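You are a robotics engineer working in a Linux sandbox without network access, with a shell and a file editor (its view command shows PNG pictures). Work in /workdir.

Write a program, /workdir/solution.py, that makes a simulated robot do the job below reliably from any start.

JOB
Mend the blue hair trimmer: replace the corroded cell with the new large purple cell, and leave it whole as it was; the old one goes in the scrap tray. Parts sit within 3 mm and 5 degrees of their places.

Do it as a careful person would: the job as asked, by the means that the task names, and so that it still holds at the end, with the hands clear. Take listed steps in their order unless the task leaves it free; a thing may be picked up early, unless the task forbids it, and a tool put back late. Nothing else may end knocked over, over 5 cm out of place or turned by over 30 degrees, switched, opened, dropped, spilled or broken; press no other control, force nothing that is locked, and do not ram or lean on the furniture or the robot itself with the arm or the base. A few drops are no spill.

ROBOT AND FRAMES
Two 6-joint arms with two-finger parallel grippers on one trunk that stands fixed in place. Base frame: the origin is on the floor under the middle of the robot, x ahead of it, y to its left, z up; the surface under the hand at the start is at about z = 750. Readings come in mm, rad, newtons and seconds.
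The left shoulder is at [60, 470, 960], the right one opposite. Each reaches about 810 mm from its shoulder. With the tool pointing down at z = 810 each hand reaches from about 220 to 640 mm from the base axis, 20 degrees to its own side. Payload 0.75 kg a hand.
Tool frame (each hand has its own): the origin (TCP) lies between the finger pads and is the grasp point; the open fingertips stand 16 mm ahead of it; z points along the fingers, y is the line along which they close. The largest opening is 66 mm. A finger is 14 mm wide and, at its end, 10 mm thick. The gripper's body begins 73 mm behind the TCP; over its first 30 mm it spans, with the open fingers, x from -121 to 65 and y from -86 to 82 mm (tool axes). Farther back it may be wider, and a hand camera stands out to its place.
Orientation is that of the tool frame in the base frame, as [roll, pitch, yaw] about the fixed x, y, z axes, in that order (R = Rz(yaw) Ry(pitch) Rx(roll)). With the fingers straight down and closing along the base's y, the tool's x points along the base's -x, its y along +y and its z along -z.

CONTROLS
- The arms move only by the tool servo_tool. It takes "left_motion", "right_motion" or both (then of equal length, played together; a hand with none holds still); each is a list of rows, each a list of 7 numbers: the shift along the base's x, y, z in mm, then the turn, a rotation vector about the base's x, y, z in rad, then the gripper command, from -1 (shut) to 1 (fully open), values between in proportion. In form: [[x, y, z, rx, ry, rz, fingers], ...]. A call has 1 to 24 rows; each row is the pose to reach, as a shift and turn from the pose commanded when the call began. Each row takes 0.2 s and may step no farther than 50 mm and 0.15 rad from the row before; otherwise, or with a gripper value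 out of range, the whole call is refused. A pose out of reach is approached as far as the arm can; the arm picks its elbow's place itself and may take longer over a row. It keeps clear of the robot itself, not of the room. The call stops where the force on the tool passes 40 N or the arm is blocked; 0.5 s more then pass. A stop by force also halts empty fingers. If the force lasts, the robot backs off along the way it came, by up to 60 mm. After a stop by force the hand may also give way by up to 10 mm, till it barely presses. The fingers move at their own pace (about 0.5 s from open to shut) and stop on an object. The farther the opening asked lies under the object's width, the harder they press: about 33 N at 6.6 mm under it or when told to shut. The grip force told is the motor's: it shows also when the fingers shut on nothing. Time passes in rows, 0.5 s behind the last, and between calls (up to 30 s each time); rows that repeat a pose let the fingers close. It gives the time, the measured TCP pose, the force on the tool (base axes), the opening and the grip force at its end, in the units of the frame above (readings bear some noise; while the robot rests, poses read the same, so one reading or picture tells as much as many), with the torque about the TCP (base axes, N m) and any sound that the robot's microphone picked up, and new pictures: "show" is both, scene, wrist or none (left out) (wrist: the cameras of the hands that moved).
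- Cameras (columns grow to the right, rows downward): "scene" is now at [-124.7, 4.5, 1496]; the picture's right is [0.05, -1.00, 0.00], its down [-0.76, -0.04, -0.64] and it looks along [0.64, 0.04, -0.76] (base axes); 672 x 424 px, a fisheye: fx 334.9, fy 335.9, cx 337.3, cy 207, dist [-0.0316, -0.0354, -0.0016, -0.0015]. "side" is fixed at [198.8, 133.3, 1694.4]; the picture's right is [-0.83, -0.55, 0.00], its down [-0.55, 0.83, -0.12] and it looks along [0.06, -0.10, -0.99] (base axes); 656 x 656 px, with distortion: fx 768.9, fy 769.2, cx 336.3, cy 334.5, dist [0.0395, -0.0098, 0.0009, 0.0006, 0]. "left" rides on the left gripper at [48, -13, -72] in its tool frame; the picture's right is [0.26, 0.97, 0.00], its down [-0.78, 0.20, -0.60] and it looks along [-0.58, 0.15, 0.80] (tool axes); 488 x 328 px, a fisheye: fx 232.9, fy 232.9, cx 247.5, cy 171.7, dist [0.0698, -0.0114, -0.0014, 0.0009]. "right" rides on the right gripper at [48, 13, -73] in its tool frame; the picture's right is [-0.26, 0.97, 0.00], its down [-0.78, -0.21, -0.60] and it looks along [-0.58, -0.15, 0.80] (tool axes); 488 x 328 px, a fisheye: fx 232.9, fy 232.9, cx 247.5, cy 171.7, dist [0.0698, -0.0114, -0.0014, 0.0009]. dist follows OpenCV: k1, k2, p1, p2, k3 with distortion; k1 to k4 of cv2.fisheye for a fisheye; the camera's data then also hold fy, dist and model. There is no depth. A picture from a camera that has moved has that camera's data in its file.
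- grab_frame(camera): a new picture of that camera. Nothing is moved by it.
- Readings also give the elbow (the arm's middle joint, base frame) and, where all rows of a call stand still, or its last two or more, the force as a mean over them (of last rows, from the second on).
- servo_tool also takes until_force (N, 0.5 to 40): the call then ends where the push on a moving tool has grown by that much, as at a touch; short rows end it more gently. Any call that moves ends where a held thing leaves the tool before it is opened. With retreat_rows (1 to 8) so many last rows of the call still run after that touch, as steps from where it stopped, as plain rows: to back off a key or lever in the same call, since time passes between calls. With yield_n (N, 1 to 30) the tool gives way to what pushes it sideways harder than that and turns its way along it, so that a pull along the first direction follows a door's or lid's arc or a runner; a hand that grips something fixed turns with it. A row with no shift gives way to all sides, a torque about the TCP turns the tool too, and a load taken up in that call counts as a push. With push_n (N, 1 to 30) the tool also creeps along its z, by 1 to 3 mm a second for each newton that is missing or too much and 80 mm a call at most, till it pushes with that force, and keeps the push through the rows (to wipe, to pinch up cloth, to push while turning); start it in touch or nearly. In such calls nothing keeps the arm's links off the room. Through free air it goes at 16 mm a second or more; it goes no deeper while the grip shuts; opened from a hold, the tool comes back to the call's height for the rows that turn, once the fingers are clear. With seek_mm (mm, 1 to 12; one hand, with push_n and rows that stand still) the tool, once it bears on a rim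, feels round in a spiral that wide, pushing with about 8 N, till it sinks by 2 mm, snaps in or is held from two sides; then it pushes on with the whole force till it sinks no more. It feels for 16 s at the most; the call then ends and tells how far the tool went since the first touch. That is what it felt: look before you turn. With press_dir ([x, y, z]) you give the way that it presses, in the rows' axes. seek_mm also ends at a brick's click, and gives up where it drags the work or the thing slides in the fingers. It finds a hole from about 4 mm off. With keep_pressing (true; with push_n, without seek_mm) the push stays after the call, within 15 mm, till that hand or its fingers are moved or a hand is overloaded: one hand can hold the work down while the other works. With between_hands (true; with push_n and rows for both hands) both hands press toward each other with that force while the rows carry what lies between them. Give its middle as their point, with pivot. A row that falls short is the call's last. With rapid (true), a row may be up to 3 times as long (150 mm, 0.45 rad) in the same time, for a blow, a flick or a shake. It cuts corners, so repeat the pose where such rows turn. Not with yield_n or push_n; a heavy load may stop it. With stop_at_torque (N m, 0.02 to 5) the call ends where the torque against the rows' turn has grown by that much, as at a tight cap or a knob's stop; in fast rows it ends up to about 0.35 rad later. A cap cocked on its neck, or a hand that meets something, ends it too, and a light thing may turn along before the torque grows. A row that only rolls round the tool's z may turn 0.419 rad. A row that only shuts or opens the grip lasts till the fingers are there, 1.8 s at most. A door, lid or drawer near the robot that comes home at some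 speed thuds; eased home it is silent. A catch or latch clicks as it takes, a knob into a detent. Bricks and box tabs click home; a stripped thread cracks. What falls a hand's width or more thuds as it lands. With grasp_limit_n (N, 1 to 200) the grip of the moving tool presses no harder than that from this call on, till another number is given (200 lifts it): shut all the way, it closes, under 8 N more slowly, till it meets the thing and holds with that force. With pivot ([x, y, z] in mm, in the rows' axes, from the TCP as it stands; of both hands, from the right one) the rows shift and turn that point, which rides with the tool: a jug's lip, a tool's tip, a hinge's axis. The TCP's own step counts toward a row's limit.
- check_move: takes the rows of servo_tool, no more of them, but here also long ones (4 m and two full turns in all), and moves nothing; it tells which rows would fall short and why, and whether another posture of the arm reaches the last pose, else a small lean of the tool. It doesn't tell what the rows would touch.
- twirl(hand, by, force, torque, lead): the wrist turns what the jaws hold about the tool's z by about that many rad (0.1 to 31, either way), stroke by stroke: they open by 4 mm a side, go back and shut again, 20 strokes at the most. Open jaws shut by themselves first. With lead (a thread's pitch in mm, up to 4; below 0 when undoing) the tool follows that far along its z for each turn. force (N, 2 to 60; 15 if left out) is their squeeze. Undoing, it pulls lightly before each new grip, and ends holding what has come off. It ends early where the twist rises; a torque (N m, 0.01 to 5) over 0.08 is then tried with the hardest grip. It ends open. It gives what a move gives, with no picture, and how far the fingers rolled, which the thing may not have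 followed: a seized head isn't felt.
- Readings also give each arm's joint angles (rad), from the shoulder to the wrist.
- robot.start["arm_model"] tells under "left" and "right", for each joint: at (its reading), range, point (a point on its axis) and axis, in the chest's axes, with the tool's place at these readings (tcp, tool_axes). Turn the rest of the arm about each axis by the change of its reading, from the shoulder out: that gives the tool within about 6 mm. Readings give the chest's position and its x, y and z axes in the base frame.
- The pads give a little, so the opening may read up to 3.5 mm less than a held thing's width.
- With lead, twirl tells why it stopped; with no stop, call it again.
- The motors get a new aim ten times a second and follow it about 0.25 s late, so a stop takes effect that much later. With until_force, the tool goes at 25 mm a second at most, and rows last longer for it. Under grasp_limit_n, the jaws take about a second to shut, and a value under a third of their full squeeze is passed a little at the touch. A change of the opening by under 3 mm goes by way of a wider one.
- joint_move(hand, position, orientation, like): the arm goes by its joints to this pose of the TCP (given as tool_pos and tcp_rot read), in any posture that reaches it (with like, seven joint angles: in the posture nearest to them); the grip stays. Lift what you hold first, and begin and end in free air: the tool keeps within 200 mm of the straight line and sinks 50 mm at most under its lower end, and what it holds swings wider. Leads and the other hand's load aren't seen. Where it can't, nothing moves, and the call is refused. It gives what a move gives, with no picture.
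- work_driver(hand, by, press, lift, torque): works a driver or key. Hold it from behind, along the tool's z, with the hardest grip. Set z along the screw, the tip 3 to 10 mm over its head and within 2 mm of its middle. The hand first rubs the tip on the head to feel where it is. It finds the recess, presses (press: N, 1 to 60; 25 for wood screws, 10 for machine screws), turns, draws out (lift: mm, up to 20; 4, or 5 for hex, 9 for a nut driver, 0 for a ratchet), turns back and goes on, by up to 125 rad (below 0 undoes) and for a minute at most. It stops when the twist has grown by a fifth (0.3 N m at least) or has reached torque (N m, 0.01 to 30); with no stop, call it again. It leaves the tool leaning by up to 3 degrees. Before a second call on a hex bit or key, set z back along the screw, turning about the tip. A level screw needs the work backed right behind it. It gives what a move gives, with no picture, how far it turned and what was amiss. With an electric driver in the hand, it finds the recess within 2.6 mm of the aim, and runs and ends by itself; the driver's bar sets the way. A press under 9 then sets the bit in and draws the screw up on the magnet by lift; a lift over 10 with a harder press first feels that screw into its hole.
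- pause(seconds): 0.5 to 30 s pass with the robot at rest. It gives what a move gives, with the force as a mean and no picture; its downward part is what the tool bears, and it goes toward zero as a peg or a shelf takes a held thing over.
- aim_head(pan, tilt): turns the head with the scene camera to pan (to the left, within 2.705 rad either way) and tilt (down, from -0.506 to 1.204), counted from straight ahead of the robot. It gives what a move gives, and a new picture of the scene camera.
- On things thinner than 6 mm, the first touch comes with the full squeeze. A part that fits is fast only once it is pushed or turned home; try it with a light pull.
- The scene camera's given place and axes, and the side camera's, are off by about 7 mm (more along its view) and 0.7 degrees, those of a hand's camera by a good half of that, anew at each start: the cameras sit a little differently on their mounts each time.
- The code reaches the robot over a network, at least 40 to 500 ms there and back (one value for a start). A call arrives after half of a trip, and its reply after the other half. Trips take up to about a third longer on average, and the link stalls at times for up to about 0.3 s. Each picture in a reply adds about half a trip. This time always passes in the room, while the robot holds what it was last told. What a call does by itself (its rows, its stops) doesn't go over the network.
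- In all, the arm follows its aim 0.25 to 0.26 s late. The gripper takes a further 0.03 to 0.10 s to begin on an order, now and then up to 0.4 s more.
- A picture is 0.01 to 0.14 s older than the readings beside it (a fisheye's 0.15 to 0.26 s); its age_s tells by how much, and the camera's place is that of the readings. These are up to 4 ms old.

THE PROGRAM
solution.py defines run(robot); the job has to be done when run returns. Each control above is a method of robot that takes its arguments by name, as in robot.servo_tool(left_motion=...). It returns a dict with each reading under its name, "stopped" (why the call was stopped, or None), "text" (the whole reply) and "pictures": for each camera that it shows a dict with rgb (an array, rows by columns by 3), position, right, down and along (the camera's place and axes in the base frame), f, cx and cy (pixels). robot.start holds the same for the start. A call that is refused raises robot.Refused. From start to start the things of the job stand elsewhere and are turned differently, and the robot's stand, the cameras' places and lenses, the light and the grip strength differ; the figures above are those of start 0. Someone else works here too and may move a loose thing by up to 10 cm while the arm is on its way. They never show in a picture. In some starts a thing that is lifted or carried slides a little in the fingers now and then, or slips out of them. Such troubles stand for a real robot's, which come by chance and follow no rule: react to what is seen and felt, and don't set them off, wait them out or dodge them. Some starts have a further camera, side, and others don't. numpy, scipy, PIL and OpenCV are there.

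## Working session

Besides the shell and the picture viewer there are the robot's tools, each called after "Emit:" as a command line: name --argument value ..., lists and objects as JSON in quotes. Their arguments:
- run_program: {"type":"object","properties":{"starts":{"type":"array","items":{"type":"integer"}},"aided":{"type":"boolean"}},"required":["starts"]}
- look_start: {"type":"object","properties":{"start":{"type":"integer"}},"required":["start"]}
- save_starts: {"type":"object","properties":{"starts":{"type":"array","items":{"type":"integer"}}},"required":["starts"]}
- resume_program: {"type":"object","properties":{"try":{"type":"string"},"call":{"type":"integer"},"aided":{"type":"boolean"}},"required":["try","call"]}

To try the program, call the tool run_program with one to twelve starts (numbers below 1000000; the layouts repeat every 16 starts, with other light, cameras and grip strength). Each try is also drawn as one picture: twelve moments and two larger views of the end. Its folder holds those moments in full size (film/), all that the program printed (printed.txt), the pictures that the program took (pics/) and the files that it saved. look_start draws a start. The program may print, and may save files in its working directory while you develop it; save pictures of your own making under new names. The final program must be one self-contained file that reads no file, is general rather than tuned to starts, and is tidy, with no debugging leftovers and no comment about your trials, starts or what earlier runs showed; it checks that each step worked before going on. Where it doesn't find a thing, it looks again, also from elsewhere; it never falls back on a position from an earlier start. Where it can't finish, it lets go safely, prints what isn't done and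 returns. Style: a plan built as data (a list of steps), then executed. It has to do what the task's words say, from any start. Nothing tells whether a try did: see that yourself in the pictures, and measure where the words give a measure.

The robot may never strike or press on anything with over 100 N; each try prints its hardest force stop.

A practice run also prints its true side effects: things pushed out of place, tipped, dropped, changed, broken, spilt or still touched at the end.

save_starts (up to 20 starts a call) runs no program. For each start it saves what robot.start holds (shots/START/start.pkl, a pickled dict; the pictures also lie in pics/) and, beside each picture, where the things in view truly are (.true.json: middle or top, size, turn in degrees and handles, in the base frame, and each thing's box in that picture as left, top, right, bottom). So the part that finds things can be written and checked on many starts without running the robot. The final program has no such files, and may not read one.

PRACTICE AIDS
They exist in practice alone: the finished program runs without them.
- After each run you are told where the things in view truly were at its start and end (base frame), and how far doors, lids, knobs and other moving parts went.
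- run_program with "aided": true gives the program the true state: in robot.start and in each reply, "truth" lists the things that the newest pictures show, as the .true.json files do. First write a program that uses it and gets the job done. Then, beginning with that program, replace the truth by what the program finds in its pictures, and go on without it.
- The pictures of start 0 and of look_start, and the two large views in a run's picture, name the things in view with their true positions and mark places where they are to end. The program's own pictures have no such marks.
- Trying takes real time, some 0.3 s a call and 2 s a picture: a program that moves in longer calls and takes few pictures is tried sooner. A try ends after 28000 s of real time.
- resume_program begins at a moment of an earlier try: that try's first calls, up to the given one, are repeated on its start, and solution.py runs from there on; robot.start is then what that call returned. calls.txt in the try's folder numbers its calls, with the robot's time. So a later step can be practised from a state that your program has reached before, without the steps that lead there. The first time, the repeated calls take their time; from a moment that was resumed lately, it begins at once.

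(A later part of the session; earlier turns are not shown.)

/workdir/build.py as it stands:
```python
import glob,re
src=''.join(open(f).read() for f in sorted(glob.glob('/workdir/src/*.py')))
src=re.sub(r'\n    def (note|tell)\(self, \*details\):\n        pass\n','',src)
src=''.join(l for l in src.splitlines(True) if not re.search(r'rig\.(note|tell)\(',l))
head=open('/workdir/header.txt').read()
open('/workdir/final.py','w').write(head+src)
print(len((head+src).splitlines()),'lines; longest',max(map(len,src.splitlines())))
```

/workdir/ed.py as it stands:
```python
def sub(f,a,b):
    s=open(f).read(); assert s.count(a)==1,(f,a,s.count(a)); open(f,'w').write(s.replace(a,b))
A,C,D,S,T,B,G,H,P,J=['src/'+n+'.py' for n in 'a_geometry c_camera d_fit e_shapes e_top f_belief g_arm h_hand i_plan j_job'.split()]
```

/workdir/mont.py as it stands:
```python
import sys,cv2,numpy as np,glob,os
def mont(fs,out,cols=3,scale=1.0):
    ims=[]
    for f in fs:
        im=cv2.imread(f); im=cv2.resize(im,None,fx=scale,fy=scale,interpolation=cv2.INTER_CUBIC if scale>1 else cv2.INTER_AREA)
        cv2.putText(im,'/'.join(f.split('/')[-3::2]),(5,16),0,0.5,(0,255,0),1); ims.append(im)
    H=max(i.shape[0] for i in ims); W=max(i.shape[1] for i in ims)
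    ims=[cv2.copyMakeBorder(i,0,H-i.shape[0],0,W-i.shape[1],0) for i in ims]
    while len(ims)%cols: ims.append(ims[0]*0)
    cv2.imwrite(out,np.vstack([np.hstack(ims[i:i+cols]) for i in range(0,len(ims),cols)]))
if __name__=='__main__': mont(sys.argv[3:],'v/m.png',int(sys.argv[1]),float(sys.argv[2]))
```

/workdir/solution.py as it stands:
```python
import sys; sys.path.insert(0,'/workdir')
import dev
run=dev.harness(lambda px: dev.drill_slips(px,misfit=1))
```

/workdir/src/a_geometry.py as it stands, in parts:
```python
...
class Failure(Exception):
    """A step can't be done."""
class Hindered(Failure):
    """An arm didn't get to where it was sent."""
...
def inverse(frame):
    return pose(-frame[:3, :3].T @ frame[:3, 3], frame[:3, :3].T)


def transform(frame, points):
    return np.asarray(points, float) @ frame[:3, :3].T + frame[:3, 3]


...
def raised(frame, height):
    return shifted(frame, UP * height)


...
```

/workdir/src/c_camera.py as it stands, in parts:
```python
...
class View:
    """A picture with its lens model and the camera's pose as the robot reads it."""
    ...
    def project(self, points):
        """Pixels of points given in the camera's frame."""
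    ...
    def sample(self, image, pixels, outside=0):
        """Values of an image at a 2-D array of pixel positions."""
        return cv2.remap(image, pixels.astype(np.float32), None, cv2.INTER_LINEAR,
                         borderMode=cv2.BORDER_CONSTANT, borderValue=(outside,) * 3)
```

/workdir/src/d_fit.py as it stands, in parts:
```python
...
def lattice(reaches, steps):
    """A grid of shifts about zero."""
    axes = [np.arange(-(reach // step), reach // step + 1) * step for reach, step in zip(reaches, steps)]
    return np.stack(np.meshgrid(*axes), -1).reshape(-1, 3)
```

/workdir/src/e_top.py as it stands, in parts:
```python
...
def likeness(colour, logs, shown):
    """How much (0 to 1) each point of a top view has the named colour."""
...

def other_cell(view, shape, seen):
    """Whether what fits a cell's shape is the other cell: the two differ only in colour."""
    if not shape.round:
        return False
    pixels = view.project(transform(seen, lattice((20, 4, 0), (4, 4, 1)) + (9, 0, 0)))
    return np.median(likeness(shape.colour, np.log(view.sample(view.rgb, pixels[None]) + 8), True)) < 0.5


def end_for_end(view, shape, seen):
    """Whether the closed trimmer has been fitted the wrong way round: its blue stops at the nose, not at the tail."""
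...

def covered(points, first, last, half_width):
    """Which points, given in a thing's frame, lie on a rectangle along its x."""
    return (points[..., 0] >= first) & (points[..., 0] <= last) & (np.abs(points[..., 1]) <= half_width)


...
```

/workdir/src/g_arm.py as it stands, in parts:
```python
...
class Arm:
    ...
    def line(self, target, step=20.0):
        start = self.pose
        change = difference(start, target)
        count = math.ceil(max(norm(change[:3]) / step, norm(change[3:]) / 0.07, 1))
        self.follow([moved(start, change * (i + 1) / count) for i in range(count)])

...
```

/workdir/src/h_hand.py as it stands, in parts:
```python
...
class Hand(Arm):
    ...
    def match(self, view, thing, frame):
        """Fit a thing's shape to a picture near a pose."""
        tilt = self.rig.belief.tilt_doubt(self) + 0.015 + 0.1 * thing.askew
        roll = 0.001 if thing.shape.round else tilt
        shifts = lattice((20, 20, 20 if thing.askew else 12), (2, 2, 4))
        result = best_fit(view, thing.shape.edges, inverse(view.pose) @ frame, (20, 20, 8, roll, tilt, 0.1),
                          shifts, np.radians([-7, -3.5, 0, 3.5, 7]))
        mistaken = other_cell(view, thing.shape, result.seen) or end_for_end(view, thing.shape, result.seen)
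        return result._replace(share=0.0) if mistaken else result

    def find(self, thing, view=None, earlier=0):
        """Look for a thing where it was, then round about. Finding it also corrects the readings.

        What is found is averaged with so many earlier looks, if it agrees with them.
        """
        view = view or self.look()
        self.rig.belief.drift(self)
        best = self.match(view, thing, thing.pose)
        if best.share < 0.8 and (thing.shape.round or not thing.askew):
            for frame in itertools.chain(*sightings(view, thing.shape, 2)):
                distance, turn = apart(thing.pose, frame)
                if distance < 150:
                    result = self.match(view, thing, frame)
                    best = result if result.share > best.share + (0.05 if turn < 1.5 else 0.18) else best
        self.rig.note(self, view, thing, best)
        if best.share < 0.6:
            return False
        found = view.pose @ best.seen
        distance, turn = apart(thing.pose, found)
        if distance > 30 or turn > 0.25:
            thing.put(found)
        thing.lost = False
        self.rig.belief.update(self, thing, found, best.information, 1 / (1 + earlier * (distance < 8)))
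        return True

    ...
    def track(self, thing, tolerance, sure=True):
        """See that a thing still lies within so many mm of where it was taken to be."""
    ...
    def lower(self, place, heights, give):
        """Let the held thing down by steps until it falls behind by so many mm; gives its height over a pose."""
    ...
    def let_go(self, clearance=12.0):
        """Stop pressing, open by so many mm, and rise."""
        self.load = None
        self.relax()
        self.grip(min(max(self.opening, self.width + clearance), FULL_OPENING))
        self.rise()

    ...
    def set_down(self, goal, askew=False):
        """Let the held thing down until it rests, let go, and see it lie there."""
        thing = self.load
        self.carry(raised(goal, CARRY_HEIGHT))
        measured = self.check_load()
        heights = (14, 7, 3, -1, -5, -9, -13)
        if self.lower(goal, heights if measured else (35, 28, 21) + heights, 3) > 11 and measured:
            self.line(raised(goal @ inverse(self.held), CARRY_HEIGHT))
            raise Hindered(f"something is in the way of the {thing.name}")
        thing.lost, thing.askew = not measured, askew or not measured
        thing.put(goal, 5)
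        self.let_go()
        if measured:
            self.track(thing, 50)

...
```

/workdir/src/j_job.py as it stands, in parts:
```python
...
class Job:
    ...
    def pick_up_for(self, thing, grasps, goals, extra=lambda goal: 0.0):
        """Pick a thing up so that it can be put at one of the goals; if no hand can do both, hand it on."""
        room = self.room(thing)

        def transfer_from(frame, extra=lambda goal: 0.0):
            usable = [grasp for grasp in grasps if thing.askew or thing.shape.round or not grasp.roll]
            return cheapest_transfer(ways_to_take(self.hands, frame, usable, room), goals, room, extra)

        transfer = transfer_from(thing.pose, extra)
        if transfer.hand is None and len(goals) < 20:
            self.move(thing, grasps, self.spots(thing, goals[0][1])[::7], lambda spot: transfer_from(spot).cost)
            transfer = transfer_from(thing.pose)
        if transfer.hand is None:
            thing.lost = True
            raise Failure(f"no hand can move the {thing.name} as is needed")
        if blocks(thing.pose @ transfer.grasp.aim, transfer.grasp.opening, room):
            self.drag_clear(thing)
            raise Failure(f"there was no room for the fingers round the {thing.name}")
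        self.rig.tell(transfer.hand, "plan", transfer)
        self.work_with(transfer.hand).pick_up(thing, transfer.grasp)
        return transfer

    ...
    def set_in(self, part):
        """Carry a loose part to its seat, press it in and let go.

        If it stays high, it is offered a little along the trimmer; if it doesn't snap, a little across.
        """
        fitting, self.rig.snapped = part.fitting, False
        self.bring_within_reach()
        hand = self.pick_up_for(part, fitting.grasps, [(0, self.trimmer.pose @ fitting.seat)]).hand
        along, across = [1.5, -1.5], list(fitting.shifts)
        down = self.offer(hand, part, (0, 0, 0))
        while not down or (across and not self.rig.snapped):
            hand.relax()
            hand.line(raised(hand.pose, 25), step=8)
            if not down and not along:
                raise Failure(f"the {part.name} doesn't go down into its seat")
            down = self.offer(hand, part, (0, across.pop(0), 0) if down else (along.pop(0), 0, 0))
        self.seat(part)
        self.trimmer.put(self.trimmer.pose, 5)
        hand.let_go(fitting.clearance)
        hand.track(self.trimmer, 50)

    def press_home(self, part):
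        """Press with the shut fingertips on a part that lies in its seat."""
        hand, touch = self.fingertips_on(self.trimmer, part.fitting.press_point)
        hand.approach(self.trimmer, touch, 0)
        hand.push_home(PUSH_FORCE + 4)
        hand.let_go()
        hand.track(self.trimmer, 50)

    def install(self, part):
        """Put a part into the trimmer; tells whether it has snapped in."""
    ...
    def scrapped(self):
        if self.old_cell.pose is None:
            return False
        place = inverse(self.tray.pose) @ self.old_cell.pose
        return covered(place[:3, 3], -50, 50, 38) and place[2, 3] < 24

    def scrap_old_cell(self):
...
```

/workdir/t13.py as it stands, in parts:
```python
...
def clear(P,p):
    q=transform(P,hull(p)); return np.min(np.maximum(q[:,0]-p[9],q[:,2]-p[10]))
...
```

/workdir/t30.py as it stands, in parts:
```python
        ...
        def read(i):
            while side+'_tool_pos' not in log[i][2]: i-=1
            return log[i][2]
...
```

```bash
cd /workdir; sed -n '/DROP corroded/,$p' runs/041_start60/out.txt | cut -c1-170 | head -24; echo; sed -n '/DROP corroded/,/STEP fit/p' runs/041_start57/out.txt | cut -c1-170 | head; echo;  sed -n "/cover doesn't snap/,\$p" runs/041_start62/out.txt | cut -c1-170 | head -50
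```

```text
Trouble: DROP corroded cell [140] from [365.6 -71.1 813.7] -> [363, -60, 759] y11.0 t7
Trouble: the held thing left the tool
[148] see r corroded 0.90/46 at [365.1 -62.6 759.7] 14.0 d=[ 2.8  8.  -5.3] [-0.1 -1.2 -8.2] err=[ 3.2 -5.4 -0.9] [-0.7  0.4  3.5]
[150] see r corroded 0.90/52 at [366.  -66.7 761.9] 16.2 d=[ 0.6 -1.2  2.9] [ 0.  -0.7 -0.4] err=[ 3.6 -7.7  1.3] [-1.1  0.3  5.8]
[153] see r corroded 0.00/38 at [363.4 -64.2 758.4] 16.5 d=[-1.4  2.3 -0.6] [-0.  -0.2  0. ] err=[ 2.9 -7.  -1.4] [-1.   0.3  6.1]
Trouble: the corroded cell isn't where it was
[161] see r corroded 0.86/44 at [364.8 -64.6 759.7] 16.6 d=[-0.1  1.5  0.7] [-0.  -0.9  0.1] err=[ 2.9 -7.  -1.4] [-1.   0.3  6.1]
[163] see r corroded 0.93/53 at [365.9 -67.1 758.8] 16.1 d=[ 0.4 -1.1 -0.2] [ 0.  -0.5 -0.2] err=[ 3.5 -7.2 -1.9] [-1.6  0.4  5.8]
[166] see r corroded 0.00/37 at [363.5 -64.6 755.9] 16.0 d=[-1.4  2.6 -3.1] [ 0.   0.2 -0.2] err=[ 3.3 -6.7 -1.8] [-1.6  0.5  5.9]
Trouble: the corroded cell isn't where it was
[174] see r corroded 0.88/45 at [364.5 -65.6 759.6] 16.4 d=[-0.8  1.3  0.6] [0.  0.3 0.2] err=[ 3.3 -6.7 -1.8] [-1.6  0.5  5.9]
[176] see r corroded 0.91/52 at [366.5 -67.6 758.7] 16.3 d=[ 0.6 -1.2 -0.3] [ 0.  -0.5  0.2] err=[ 3.8 -6.8 -2. ] [-2.1  0.3  5.7]
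[179] see r corroded 0.00/40 at [364.1 -64.7 756.6] 15.6 d=[-1.2  3.  -2.4] [-0.  -0.2 -0.6] err=[ 3.6 -6.5 -1.9] [-2.1  0.4  5.6]
Trouble: the corroded cell isn't where it was
[187] see r corroded 0.88/46 at [365.1 -66.6 758.9] 16.2 d=[-0.8  0.9 -0.1] [-0.  -0.9  0. ] err=[ 3.6 -6.5 -1.9] [-2.1  0.4  5.6]
[189] see r corroded 0.91/52 at [366.9 -67.9 758.3] 16.2 d=[ 0.5 -0.9 -0.7] [ 0.  -0.6  0. ] err=[ 4.2 -6.4 -1.9] [-2.4  0.2  5.6]
[192] see r corroded 0.00/37 at [365.  -64.5 756.2] 16.4 d=[-0.7  3.5 -2.8] [-0.  -0.   0.3] err=[ 4.1 -6.1 -1.6] [-2.5  0.3  5.5]
Trouble: the corroded cell isn't where it was
[200] see r corroded 0.88/45 at [366.1 -66.9 759.2] 15.9 d=[-0.3  0.9  0.2] [-0.  -1.  -0.2] err=[ 4.1 -6.1 -1.6] [-2.5  0.3  5.5]
[202] see r corroded 0.95/54 at [367.2 -68.2 758.8] 16.0 d=[ 0.4 -0.7 -0.2] [ 0.  -0.5 -0.1] err=[ 4.6 -6.2 -1.9] [-2.7  0.2  5.5]
[205] see r corroded 0.00/37 at [365.3 -64.9 755.6] 15.5 d=[-0.8  3.5 -3.4] [-0.  -0.3 -0.4] err=[ 4.5 -5.9 -1.8] [-2.8  0.2  5.5]
Trouble: the corroded cell isn't where it was
[213] see r corroded 0.90/46 at [366.7 -67.3 757.1] 16.2 d=[-0.1  0.8 -1.9] [ 0.1 -2.8  0.3] err=[ 4.5 -5.9 -1.8] [-2.8  0.2  5.5]
[215] see r corroded 0.93/53 at [367.5 -68.4 759. ] 15.7 d=[ 0.4 -0.6  0. ] [ 0.  -0.4 -0.2] err=[ 4.8 -6.  -1.4] [-3.   0.1  5.5]

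Trouble: DROP corroded cell [176] from [ 379.1 -230.6  819.5] -> [410, -192, 776] y44.0 t140
Trouble: the held thing left the tool
[184] see r corroded 0.64/29 at [ 414.1 -204.1  759.1] 43.7 d=[ 34.1 -27.8  -5.9] [ -2.6  -9.3 -32.6] err=[  4.  -11.3  -4.5] [-3.  -6.5  6. ]
STEP fit_new_cell log 184 t 339.8

Trouble: the cover doesn't snap in
[384] see l cover 0.76/103 at [419.7  34.1 766.5] -110.1 d=[-10.2 -16.7  20. ] [ 7.  -2.7 -1.6] err=[ 6.2  2.2 -5.6] [0.  0.8 5.5]
[384] STUDY True [416.   17.1 783. ] rpy [  -5.9   -2.5 -110.1] true [412, -2, 769] y-112.0 t1
[384] plan l wide cost 4.1 at [12.  0. 16.] axis [ 2.5 -0.  -9.7] roll 0 open 66.0 goal [559.7 213. ] -100
[386] see l cover 0.89/93 at [425.1  11.1 744.1] -109.4 d=[ 17.8  14.5 -18.4] [3.8 5.7 1. ] err=[ 7.2  0.9 -8.7] [0.1 1.2 5.5]
[388] see l cover 0.95/154 at [422.2  19.1 754.8] -109.9 d=[-6.   1.  -6.4] [ 1.5 -2.4 -0.3] err=[7.3 8.9 6.5] [-2.   3.6  4.9]
[392] see l cover 0.98/184 at [424.2  18.8 761.6] -109.1 d=[ 0.   2.6 -0.1] [ 2.7 -0.3 -0. ] err=[ 6.   5.  12.5] [1.8 2.5 5.8]
[396] at grasp l t=690.0 e=[ 0.7  0.9 -0.8] [ 0.1 -0.1 -0.1] F=[3.  4.8 0.4] w=66.0 m=0.23
[397] gripped l t=691.5 e=[0.3 0.7 0.1] [-0.1 -0.4  0. ] F=[3.2 5.5 0.3] w=45.0 m=0.23
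[399] held l cover 0.99/162 d=[1.4 0.8 0.3] [ 2.8 -0.8  0.3] w=45.0
[401] held l cover 0.99/160 d=[ 0.   0.1 -0.1] [ 0.4  0.1 -0.1] w=45.0
[402] lower 14 l t=699.5 e=[ 0.1  0.9 12.8] [0.1 0.  0.1] F=[2.5 7.5 2.7] w=45.0 m=0.21
[403] lower 7 l t=700.6 e=[-1.1 -1.8 12.2] [-0.4  0.2  0.2] F=[3.2 9.7 9.4] w=45.0 m=0.21
Trouble: something is in the way of the cover
[406] plan l wide cost 9.0 at [10.8 -0.1 15.7] axis [ 2.4 -0.5 -9.7] roll 0 open 66.0 goal [443.7 282.2] -170
[408] held l cover 0.98/160 d=[0.2 0.1 0.4] [-0.2 -0.2  0. ] w=45.0
[409] lower 14 l t=711.4 e=[-0.5 -0.4 14.3] [ 0.1 -0.   0.1] F=[ 0.9 -0.2  5.2] w=45.0 m=0.52
[410] lower 7 l t=712.5 e=[ 0.4 -0.3 12.3] [ 0.1 -0.1 -0. ] F=[-0.3  1.8 16.3] w=45.0 m=0.52
Trouble: something is in the way of the cover
[413] plan l wide cost 14.7 at [10.7 -0.3 15.3] axis [ 2.3 -0.5 -9.7] roll 0 open 66.0 goal [531.5 101.4] -60
[416] held l cover 0.99/158 d=[-4.  -1.1 -3. ] [-2.2  1.3 -0.1] w=44.8
[417] lower 14 l t=725.8 e=[ 1.6 -2.  12.1] [-0.2 -0.2  0.2] F=[-1.5 -1.2  6.5] w=44.8 m=0.23
[418] lower 7 l t=726.8 e=[-1.4 -2.7 12. ] [-0.3  0.4  0.3] F=[5.5 2.6 6.3] w=44.8 m=0.23
Trouble: something is in the way of the cover
Trouble: the left hand can't take the cover where it has to go
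Trouble: the left hand can't take the cover where it has to go
Trouble: the left hand can't take the cover where it has to go
Trouble: the left hand can't take the cover where it has to go
Trouble: the left hand can't take the cover where it has to go
STEP clear_hands log 425 t 739.8
Trouble: the left hand can't take the cover where it has to go
Trouble: the left hand can't take the cover where it has to go
Trouble: the left hand can't take the cover where it has to go
Trouble: the left hand can't take the cover where it has to go
Trouble: the left hand can't take the cover where it has to go
Trouble: the left hand can't take the cover where it has to go
Trouble: the left hand can't take the cover where it has to go
Trouble: the left hand can't take the cover where it has to go
Trouble: the left hand can't take the cover where it has to go
Not done: put the cover back on; put the trimmer back where it lay; take the hands clear
END calls 434 t 759.5 real 1390 cpu 132
```

```bash
cd /workdir && python mont.py 2 0.6 runs/041_start60/ov/150_corroded.jpg runs/041_start60/ov/153_corroded.jpg runs/041_start57/ov/184_corroded.jpg runs/041_start62/ov/384_cover.jpg; cat > t45.py <<'EOF'
from dev import *
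import glob
rows=[]
for d in sorted(glob.glob('runs/0[34]*')):
    if not (os.path.exists(d+'/log.pkl') and os.path.exists(d+'/notes.pkl')): continue
    start,log=pickle.load(open(d+'/log.pkl','rb')); notes=pickle.load(open(d+'/notes.pkl','rb'))
    for N in notes:
        if N['name'] not in('corroded','new') or N['count']<28: continue
        pics=log[N['n']-1][2].get('pictures') or {}
        if N['hand'] not in pics: continue
        v=View(pics[N['hand']]); v.hidden=np.unpackbits(N['hidden'])[:v.hidden.size].reshape(v.hidden.shape)
        px=v.project(transform(N['seen'], lattice((20, 4, 0), (4, 4, 1)) + (9, 0, 0)))[None]
        L=np.log(v.sample(v.rgb,px)+8); vis=v.sample(np.float32(v.hidden==0),px)>0.99
        if vis.sum()<3: continue
        red,blue=np.median((L[...,0]-L[...,1])[vis]),np.median((L[...,2]-L[...,1])[vis])
        rows.append((d[5:],N['n'],N['name'],N['held'],N['share'],vis.mean(),red,blue,np.median(likeness('pink' if N['name']=='corroded' else 'purple',L,True))))
for nm in('corroded','new'):
    R=np.array([r[4:] for r in rows if r[2]==nm]); print(nm,len(R))
    for k,x in (('red',R[:,2]),('blue',R[:,3]),('b-r',R[:,3]-R[:,2]),('like',R[:,4])): print(' ',k,' '.join('%.2f'%q for q in np.percentile(x,[0,1,5,25,50,75,95,99,100])))
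for r in rows:
    if r[-1]<0.6 and not r[3]: print(r[:4],' '.join('%.2f'%q for q in r[4:]))
EOF
python t45.py | head -40
```

```text
corroded 108
  red 0.43 0.44 0.49 0.56 0.60 0.64 0.68 0.70 0.73
  blue 0.12 0.16 0.20 0.26 0.32 0.35 0.41 0.41 0.41
  b-r -0.49 -0.48 -0.43 -0.35 -0.29 -0.21 -0.19 -0.18 -0.13
  like 0.00 0.00 0.00 1.00 1.00 1.00 1.00 1.00 1.00
new 169
  red 0.38 0.39 0.42 0.47 0.51 0.53 0.55 0.59 0.59
  blue 0.45 0.46 0.52 0.61 0.66 0.69 0.73 0.75 0.79
  b-r -0.06 -0.01 0.06 0.12 0.15 0.18 0.24 0.27 0.32
  like 0.55 0.66 0.87 1.00 1.00 1.00 1.00 1.00 1.00
('035_start51', 163, 'new', False) 0.99 1.00 0.52 0.46 0.59
('041_start60', 153, 'corroded', False) 0.00 0.27 0.60 0.41 0.00
('041_start60', 166, 'corroded', False) 0.00 0.30 0.60 0.41 0.00
('041_start60', 179, 'corroded', False) 0.00 0.30 0.60 0.41 0.00
('041_start60', 192, 'corroded', False) 0.00 0.27 0.60 0.41 0.00
('041_start60', 205, 'corroded', False) 0.00 0.33 0.60 0.41 0.04
('041_start60', 218, 'corroded', False) 0.00 0.30 0.60 0.41 0.00
('041_start60', 231, 'corroded', False) 0.00 0.30 0.59 0.41 0.00
('041_start60', 244, 'corroded', False) 0.00 0.27 0.60 0.41 0.00
```

View /workdir/v/m.png

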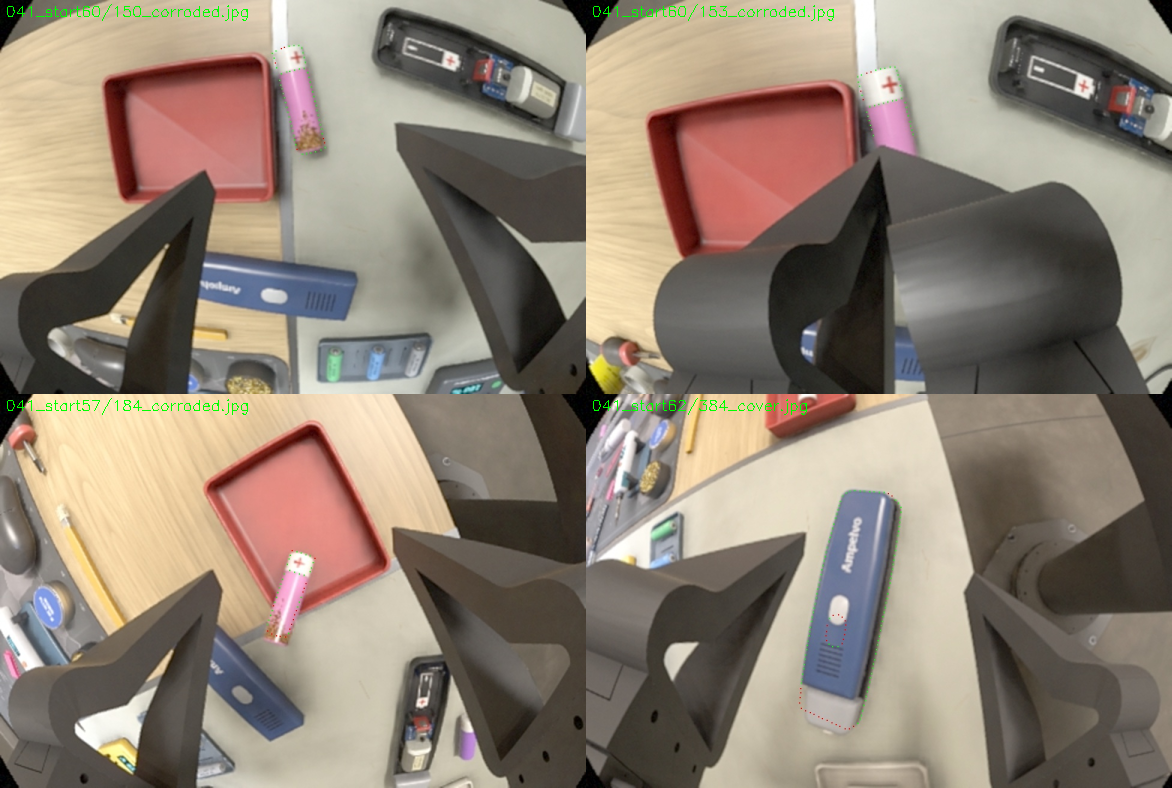

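```bash
cd /workdir && cat > /tmp/e1.py <<'EOF'
from ed import *
import re
s=open(T if T.startswith('/') or '/' in T else 'src/'+T).read()
a=s.index('def other_cell'); b=s.index('def covered(')
sub(T,s[a:b],'''def colour_at(view, seen, middle, reaches):
    """The log colour of a level patch of a thing; not a number if it is mostly hidden."""
    pixels = view.project(transform(seen, lattice(reaches, (3, 3, 1))[None] + middle))
    shown = view.sample(np.float32(view.hidden == 0), pixels) > 0.99
    return np.median(np.log(view.sample(view.rgb, pixels)[shown] + 8), 0) if shown.mean() > 0.3 else np.full(3, np.nan)


def miscoloured(view, shape, seen):
    """Whether the colours speak against a fit that the edges allow.

    The two cells differ only in colour; the closed trimmer's blue has to stop at the nose, not at the tail.
    """
    if shape.round:
        return likeness(shape.colour, colour_at(view, seen, (9, 0, 0), (21, 3, 0)), True) < 0.4
    if shape is not CLOSED:
        return False
    nose, front, back, tail = (colour_at(view, seen, (x, 0, 26.5), (6, 12, 0)) @ (-1, 0, 1) for x in (-71, -50, 55, 76))
    return front - nose < 0.06 or back - tail > 0.25


''')
sub(H,'''        mistaken = other_cell(view, thing.shape, result.seen) or end_for_end(view, thing.shape, result.seen)
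        return result._replace(share=0.0) if mistaken else result
''','''        return result._replace(share=0.0) if miscoloured(view, thing.shape, result.seen) else result
''')
sub(H,'''        if distance > 30 or turn > 0.25:
            thing.put(found)''','''        if distance > 30 or turn > 0.25 or thing.askew:
            thing.put(found)''')
sub(H,'''        if self.lower(goal, heights if measured else (35, 28, 21) + heights, 3) > 11 and measured:
            self.line(raised(goal @ inverse(self.held), CARRY_HEIGHT))
            raise Hindered(f"something is in the way of the {thing.name}")
        thing.lost, thing.askew = not measured, askew or not measured
''','''        height = self.lower(goal, heights if measured else (35, 28, 21) + heights, 3)
        if measured and height > 11 + 4 * len(self.rig.taken):
            self.line(raised(goal @ inverse(self.held), CARRY_HEIGHT))
            raise Hindered(f"something is in the way of the {thing.name}")
        thing.lost = not measured or height > 11
        thing.askew = askew or thing.lost
''')
sub(H,'''        self.let_go()
        if measured:
            self.track(thing, 50)''','''        self.let_go()
        if not thing.lost:
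            self.track(thing, 50)''')
sub(J,'''        place = inverse(self.tray.pose) @ self.old_cell.pose
        return covered(place[:3, 3], -50, 50, 38) and place[2, 3] < 24
''','''        ends = transform(inverse(self.tray.pose) @ self.old_cell.pose, [(-30, 0, 0), (30, 0, 0)])
        return covered(ends, -58, 58, 46).all() and ends[:, 2].mean() < 26
''')
sub(J,'''        if transfer.hand is None:
            raise Failure(f"the {hand.side} hand can't''','''        if transfer.hand is None:
            self.rig.taken.clear()
            raise Failure(f"the {hand.side} hand can't''')
EOF
PYTHONPATH=/workdir python /tmp/e1.py; python -c "import dev"; grep -B3 -A2 "lies elsewhere" runs/041_start50/out.txt | cut -c1-160;  sed -n '/^STEP put_cover/,$p' runs/041_start59/out.txt | grep -vE "lower|press" | cut -c1-160 | head -40
```

```text
[236] see r closed 0.81/106 at [418.   30.7 743.3] -112.0 d=[ 4.   1.6 -6.7] [ 0.6 -1.7  0.8] err=[ 0.6 -2.7  0. ] [-0.3 -1.9  3. ]
[241] see l closed 0.71/104 at [418.4  32.5 746.2] -111.2 d=[-0.4 -0.7 -3.8] [ 0.2 -1.1  1.1] err=[ 2.4 -0.3  2.5] [-0.2  3.   3.5]
[244] see l closed 0.67/62 at [407.    6.3 747.7] 68.7 d=[28.4 -1.2 -2.3] [  -3.2    0.7 -179.4] err=[ 2.7 -0.8  5.6] [-0.1  3.   3. ]
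Trouble: the trimmer lies elsewhere
[256] see l cover 0.94/130 at [422.4  27.1 757. ] -113.3 d=[0.2 0.3 0. ] [ 1.  -0.3 -0.1] err=[3.2 0.  7.3] [-0.7  3.4  3. ]
[256] STUDY True [410.6  15.3 776.4] rpy [  18.3   -4.4 -113.3] true [411, 23, 770] y-113.0 t14
--
[282] see l cover 1.00/129 at [546.5 187.9 742. ] -103.0 d=[-1.7  3.9  1.7] [0.4 0.4 0.3] err=[ 2.8 -2.5  4.6] [0.5 2.2 3.4]
[282] plan l wide cost 5.7 at [5.  0.  4.5] axis [  0.   0. -10.] roll 0 open 66.0 goal [406.8  26.1] -101
[285] see l loaded 0.88/295 at [418.1  31.7 751.1] -112.1 d=[28.  -1.3  1.1] [ -1.3  -1.  179. ] err=[ 0.4 -2.7  3. ] [0.3 2.5 3.2]
Trouble: the trimmer lies elsewhere
[288] plan l wide cost 0.0 at [12.  0. 16.] axis [ 2.5 -0.  -9.7] roll 0 open 66.0 goal [418.  31.] -112
[290] see l cover 1.00/125 at [543.4 186.7 739.3] -103.0 d=[ 0.4  0.2 -1. ] [ 0.2 -0.4  0.1] err=[ 0.5 -2.3  2.1] [-0.3  2.7  3.2]
STEP put_cover_on log 442 t 854.8
[442] plan r wide cost 0.9 at [12.  0. 16.] axis [-4.3  0.  -9. ] roll 0 open 66.0 goal [393.9  92.6] -98
[447] see r cover 1.00/129 at [ 549.6 -215.5  742.5] -109.9 d=[1.6 6.7 2.2] [1.4 1.3 1.4] err=[-3.5 -3.6 -3.8] [-2.9 -3.8  6.9]
[449] see r cover 0.88/101 at [ 489.3 -215.   739.5] -117.0 d=[ 22.  -51.4  -0.8] [ 0.2  1.1 -6. ] err=[-6.8  0.3 -4.8] [-3.4 -2.7  6. ]
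Trouble: the cover lies elsewhere
[453] plan r wide cost 1.0 at [12.  0. 16.] axis [-4.3  0.  -9. ] roll 0 open 66.0 goal [393.9  92.6] -98
[456] see r cover 1.00/128 at [ 491.8 -217.3  739.4] -117.0 d=[ 1.1  3.4 -0.9] [ 0.6 -0.3 -0.2] err=[-6.1  0.9 -4.1] [-3.8 -2.1  6.1]
[458] see r cover 1.00/185 at [ 489.2 -217.3  739.9] -116.5 d=[ 1.8  0.5 -0.4] [ 0.5 -0.5 -0.1] err=[-7.1  1.8 -3.5] [-3.4 -1.9  6.7]
[464] see r cover 0.93/194 at [ 490.3 -216.7  740.9] -116.8 d=[0.8 1.3 0.6] [ 1.  -0.3 -0.3] err=[-6.8  3.3 -3.3] [-3.3 -1.9  6.6]
[467] at grasp r t=911.5 e=[0.3 0.1 0.6] [ 0.1  0.  -0.1] F=[-0.4  0.4  1.6] w=65.6 m=0.21
[468] gripped r t=913.2 e=[ 0.6 -0.1  0.1] [ 0.2 -0.2 -0.2] F=[-0.1  0.   4. ] w=44.6 m=0.21
[470] held r cover 1.00/176 d=[-0.7  0.5  0.3] [ 1.   0.2 -0.1] w=44.6
[473] see r loaded 0.62/150 at [391.6  97.5 755.3] -97.9 d=[-4.5 -3.   5.3] [ 1.4 -0.3  0.4] err=[-7.5  4.5 -3.8] [-3.2 -2.1  6.8]
[475] see r loaded 0.80/157 at [393.1  91.5 745.2] -98.7 d=[ 2.1  0.  -4.8] [-1.8 -1.2 -0.6] err=[-5.6  0.3 -8.2] [-3.3 -2.2  6.6]
[477] held r cover 1.00/173 d=[-3.2 -0.4 -3.4] [-0.9  1.5  0. ] w=44.6
[498] see r closed 0.82/107 at [388.5  89.9 745.1] -97.3 d=[ 4.2 -4.3 -4.9] [-0.2 -2.5  0.7] err=[-6.1  0.9 -6.7] [-3.3 -2.9  6.8]
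[503] see l closed 0.84/121 at [392.6  90.6 752.9] -97.6 d=[0.6 2.8 2.9] [-0.2 -0.2  0.2] err=[ 0.2  0.7 -1.5] [0.7 0.9 1.6]
[506] see l closed 0.88/71 at [390.7  90.2 749.2] -97.0 d=[ 1.1 -0.4 -0.8] [-0.3 -1.2  0.7] err=[-0.8  0.9 -3.5] [0.8 1.  1.5]
[521] see l closed 0.80/78 at [389.1  88.7 756.3] -97.7 d=[ 2.8 -1.8  6.3] [ 0.7 -1.3 -0. ] err=[-0.8  1.6 -3.5] [1.  1.  1.4]
Trouble: the cover doesn't snap in
[532] see l cover 1.00/122 at [382.8  94.2 735.5] -99.7 d=[ 0.   0.1 -0.1] [ 0.2 -0.1 -0. ] err=[-0.4  1.7 -9.7] [2.  0.9 1.4]
[532] STUDY True [380.3  77.1 754.6] rpy [ -1.3   0.9 -99.7] true [387, 76, 769] y-98.0 t0
[532] plan l wide cost 3.6 at [12.  0. 16.] axis [-2.5  0.  -9.7] roll 0 open 66.0 goal [502.7 194.3] -110
[534] see l cover 1.00/129 at [385.4  92.8 738.5] -99.1 d=[1.  2.8 3.1] [-0.3 -1.1  0.6] err=[-0.4  1.7 -9.7] [2.  0.9 1.4]
[536] see l cover 0.99/165 at [384.   93.2 736.6] -99.3 d=[ 0.5 -0.6  0.3] [-0.3 -0.4  0.1] err=[ -3.4   2.6 -12.1] [ 2.  -0.3  1.1]
[543] see l cover 0.97/195 at [383.7  93.3 736.6] -99.2 d=[ 0.1 -0.3  0.6] [-0.6  0.1 -0. ] err=[ -3.    2.8 -12.5] [1.8 0.1 1.3]
[546] at grasp l t=1064.1 e=[-0.5 -1.  -0.3] [-0.3  0.1 -0.1] F=[ 1.6  2.5 -2.6] w=65.8 m=0.28
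[547] gripped l t=1065.8 e=[0.8 0.2 0.9] [ 0.  -0.2 -0.2] F=[ 5.9  4.4 -0.5] w=44.7 m=0.29
[549] held l cover 1.00/170 d=[-0.5  0.2  0.5] [ 0.4 -0.  -1. ] w=44.7
[551] held l cover 1.00/169 d=[0.  0.1 0. ] [ 0.1  0.  -0. ] w=44.7
[563] see l cover 0.95/120 at [502.9 195.8 725.6] -110.0 d=[ -1.5  -0.4 -14.7] [-0.1  0.3 -0.3] err=[ -2.9   2.9 -12.9] [1.8 0.2 1.2]
[563] plan l wide cost 0.0 at [12.  0. 16.] axis [-2.5  0.  -9.7] roll 0 open 66.0 goal [389.6  90.4] -97
[566] see l cover 1.00/127 at [502.8 193.9 741.6] -109.7 d=[0.6 0.2 1.3] [-0.1  0.   0.1] err=[-3.   2.1  1.7] [1.5 0.2 1.5]
[568] see l cover 1.00/167 at [502.1 194.6 740.6] -109.7 d=[ 0.  -0.7  0.3] [-0.2 -0.2  0.1] err=[-3.   2.7  0.8] [1.4 0.1 1.5]
[577] see l cover 1.00/197 at [502.7 194.3 740.3] -109.6 d=[ 0.2  0.  -0. ] [-0.1 -0.3 -0. ] err=[-2.4  2.5  0.5] [1.6 0.2 1.5]
[580] at grasp l t=1114.3 e=[ 0.2 -0.1 -0.5] [-0.2  0.2  0. ] F=[-2.6 -6.2  1. ] w=65.8 m=0.29
[581] gripped l t=1116.0 e=[-0.2  0.5 -0.5] [-0.   0.3 -0. ] F=[-0.3 -0.3  4.1] w=44.6 m=0.29
[583] held l cover 1.00/171 d=[ 0.1 -0.3  1. ] [-0.3 -0.2  0.1] w=44.6
[586] see l loaded 0.81/179 at [391.8  95.3 751. ] -98.0 d=[-5.2  1.5  1. ] [-0.7 -0.3 -0.5] err=[-2.3  2.6  0.5] [1.7 0.2 1.5]
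[588] see l loaded 0.64/145 at [390.3  91.5 749.5] -96.0 d=[ 0.9 -0.2 -0.5] [1.  0.4 1.6] err=[-3.4  0.1 -0.2] [1.6 0.  2. ]
```

```bash
cd /workdir && cat > /tmp/e1.py <<'EOF'
from ed import *
sub(H,'''                    best = result if result.share > best.share + (0.05 if turn < 1.5 else 0.18) else best
''','''                    if result.share > (best.share + 0.05 if turn < 1.5 else max(best.share + 0.18, 0.75)):
                        best = result
''')
sub(J,'''        hand.let_go(fitting.clearance)
        hand.track(self.trimmer, 50)
''','''        hand.let_go(fitting.clearance)
''')
sub(J,'''        hand.let_go()
        hand.track(self.trimmer, 50)

    def install''','''        hand.let_go()

    def install''')
EOF
PYTHONPATH=/workdir python /tmp/e1.py; sed -n '/def set_in/,/# ---- steps/p' src/j_job.py; sed -n '/def put_trimmer_back/,/# ---- trouble/p' src/j_job.py
```

```text
    def set_in(self, part):
        """Carry a loose part to its seat, press it in and let go.

        If it stays high, it is offered a little along the trimmer; if it doesn't snap, a little across.
        """
        fitting, self.rig.snapped = part.fitting, False
        self.bring_within_reach()
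        hand = self.pick_up_for(part, fitting.grasps, [(0, self.trimmer.pose @ fitting.seat)]).hand
        along, across = [1.5, -1.5], list(fitting.shifts)
        down = self.offer(hand, part, (0, 0, 0))
        while not down or (across and not self.rig.snapped):
            hand.relax()
            hand.line(raised(hand.pose, 25), step=8)
            if not down and not along:
                raise Failure(f"the {part.name} doesn't go down into its seat")
            down = self.offer(hand, part, (0, across.pop(0), 0) if down else (along.pop(0), 0, 0))
        self.seat(part)
        self.trimmer.put(self.trimmer.pose, 5)
        hand.let_go(fitting.clearance)

    def press_home(self, part):
        """Press with the shut fingertips on a part that lies in its seat."""
        hand, touch = self.fingertips_on(self.trimmer, part.fitting.press_point)
        hand.approach(self.trimmer, touch, 0)
        hand.push_home(PUSH_FORCE + 4)
        hand.let_go()

    def install(self, part):
        """Put a part into the trimmer; tells whether it has snapped in."""
        self.lay_aside(part)
        self.need(self.trimmer)
        if not part.seated:
            self.set_in(part)
        if not self.rig.snapped:
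            self.press_home(part)
        return self.rig.snapped

    # ---- steps
    def put_trimmer_back(self):
        self.need(self.trimmer)
        distance, turn = apart(self.home, self.trimmer.pose)
        if distance > 20 or turn > 0.17 or self.trimmer.askew:
            self.move(self.trimmer, TRIMMER_GRASPS, [(0, self.home)])

    # ---- trouble
```

```bash
cd /workdir && cat > /tmp/e1.py <<'EOF'
from ed import *
sub(J,'''        hand.let_go(fitting.clearance)

''','''        self.leave(hand, part)

''')
sub(J,'''        hand.let_go()

    def install''','''        self.leave(hand, part)

    def leave(self, hand, part):
        """Let go of a part in the trimmer and, if it has snapped in, see that the whole looks as it should."""
        hand.let_go(part.fitting.clearance)
        if self.rig.snapped:
            hand.track(self.trimmer, 50)

    def install''')
EOF
PYTHONPATH=/workdir python /tmp/e1.py; python build.py; awk 'length>119{print FILENAME": "FNR": "length}' src/*.py; cp final.py solution.py; python -c "import solution"; cp -r src bak/src_1820
```

```text
1856 lines; longest 122
src/e_top.py: 48: 120
src/e_top.py: 170: 122
src/j_job.py: 174: 120
```

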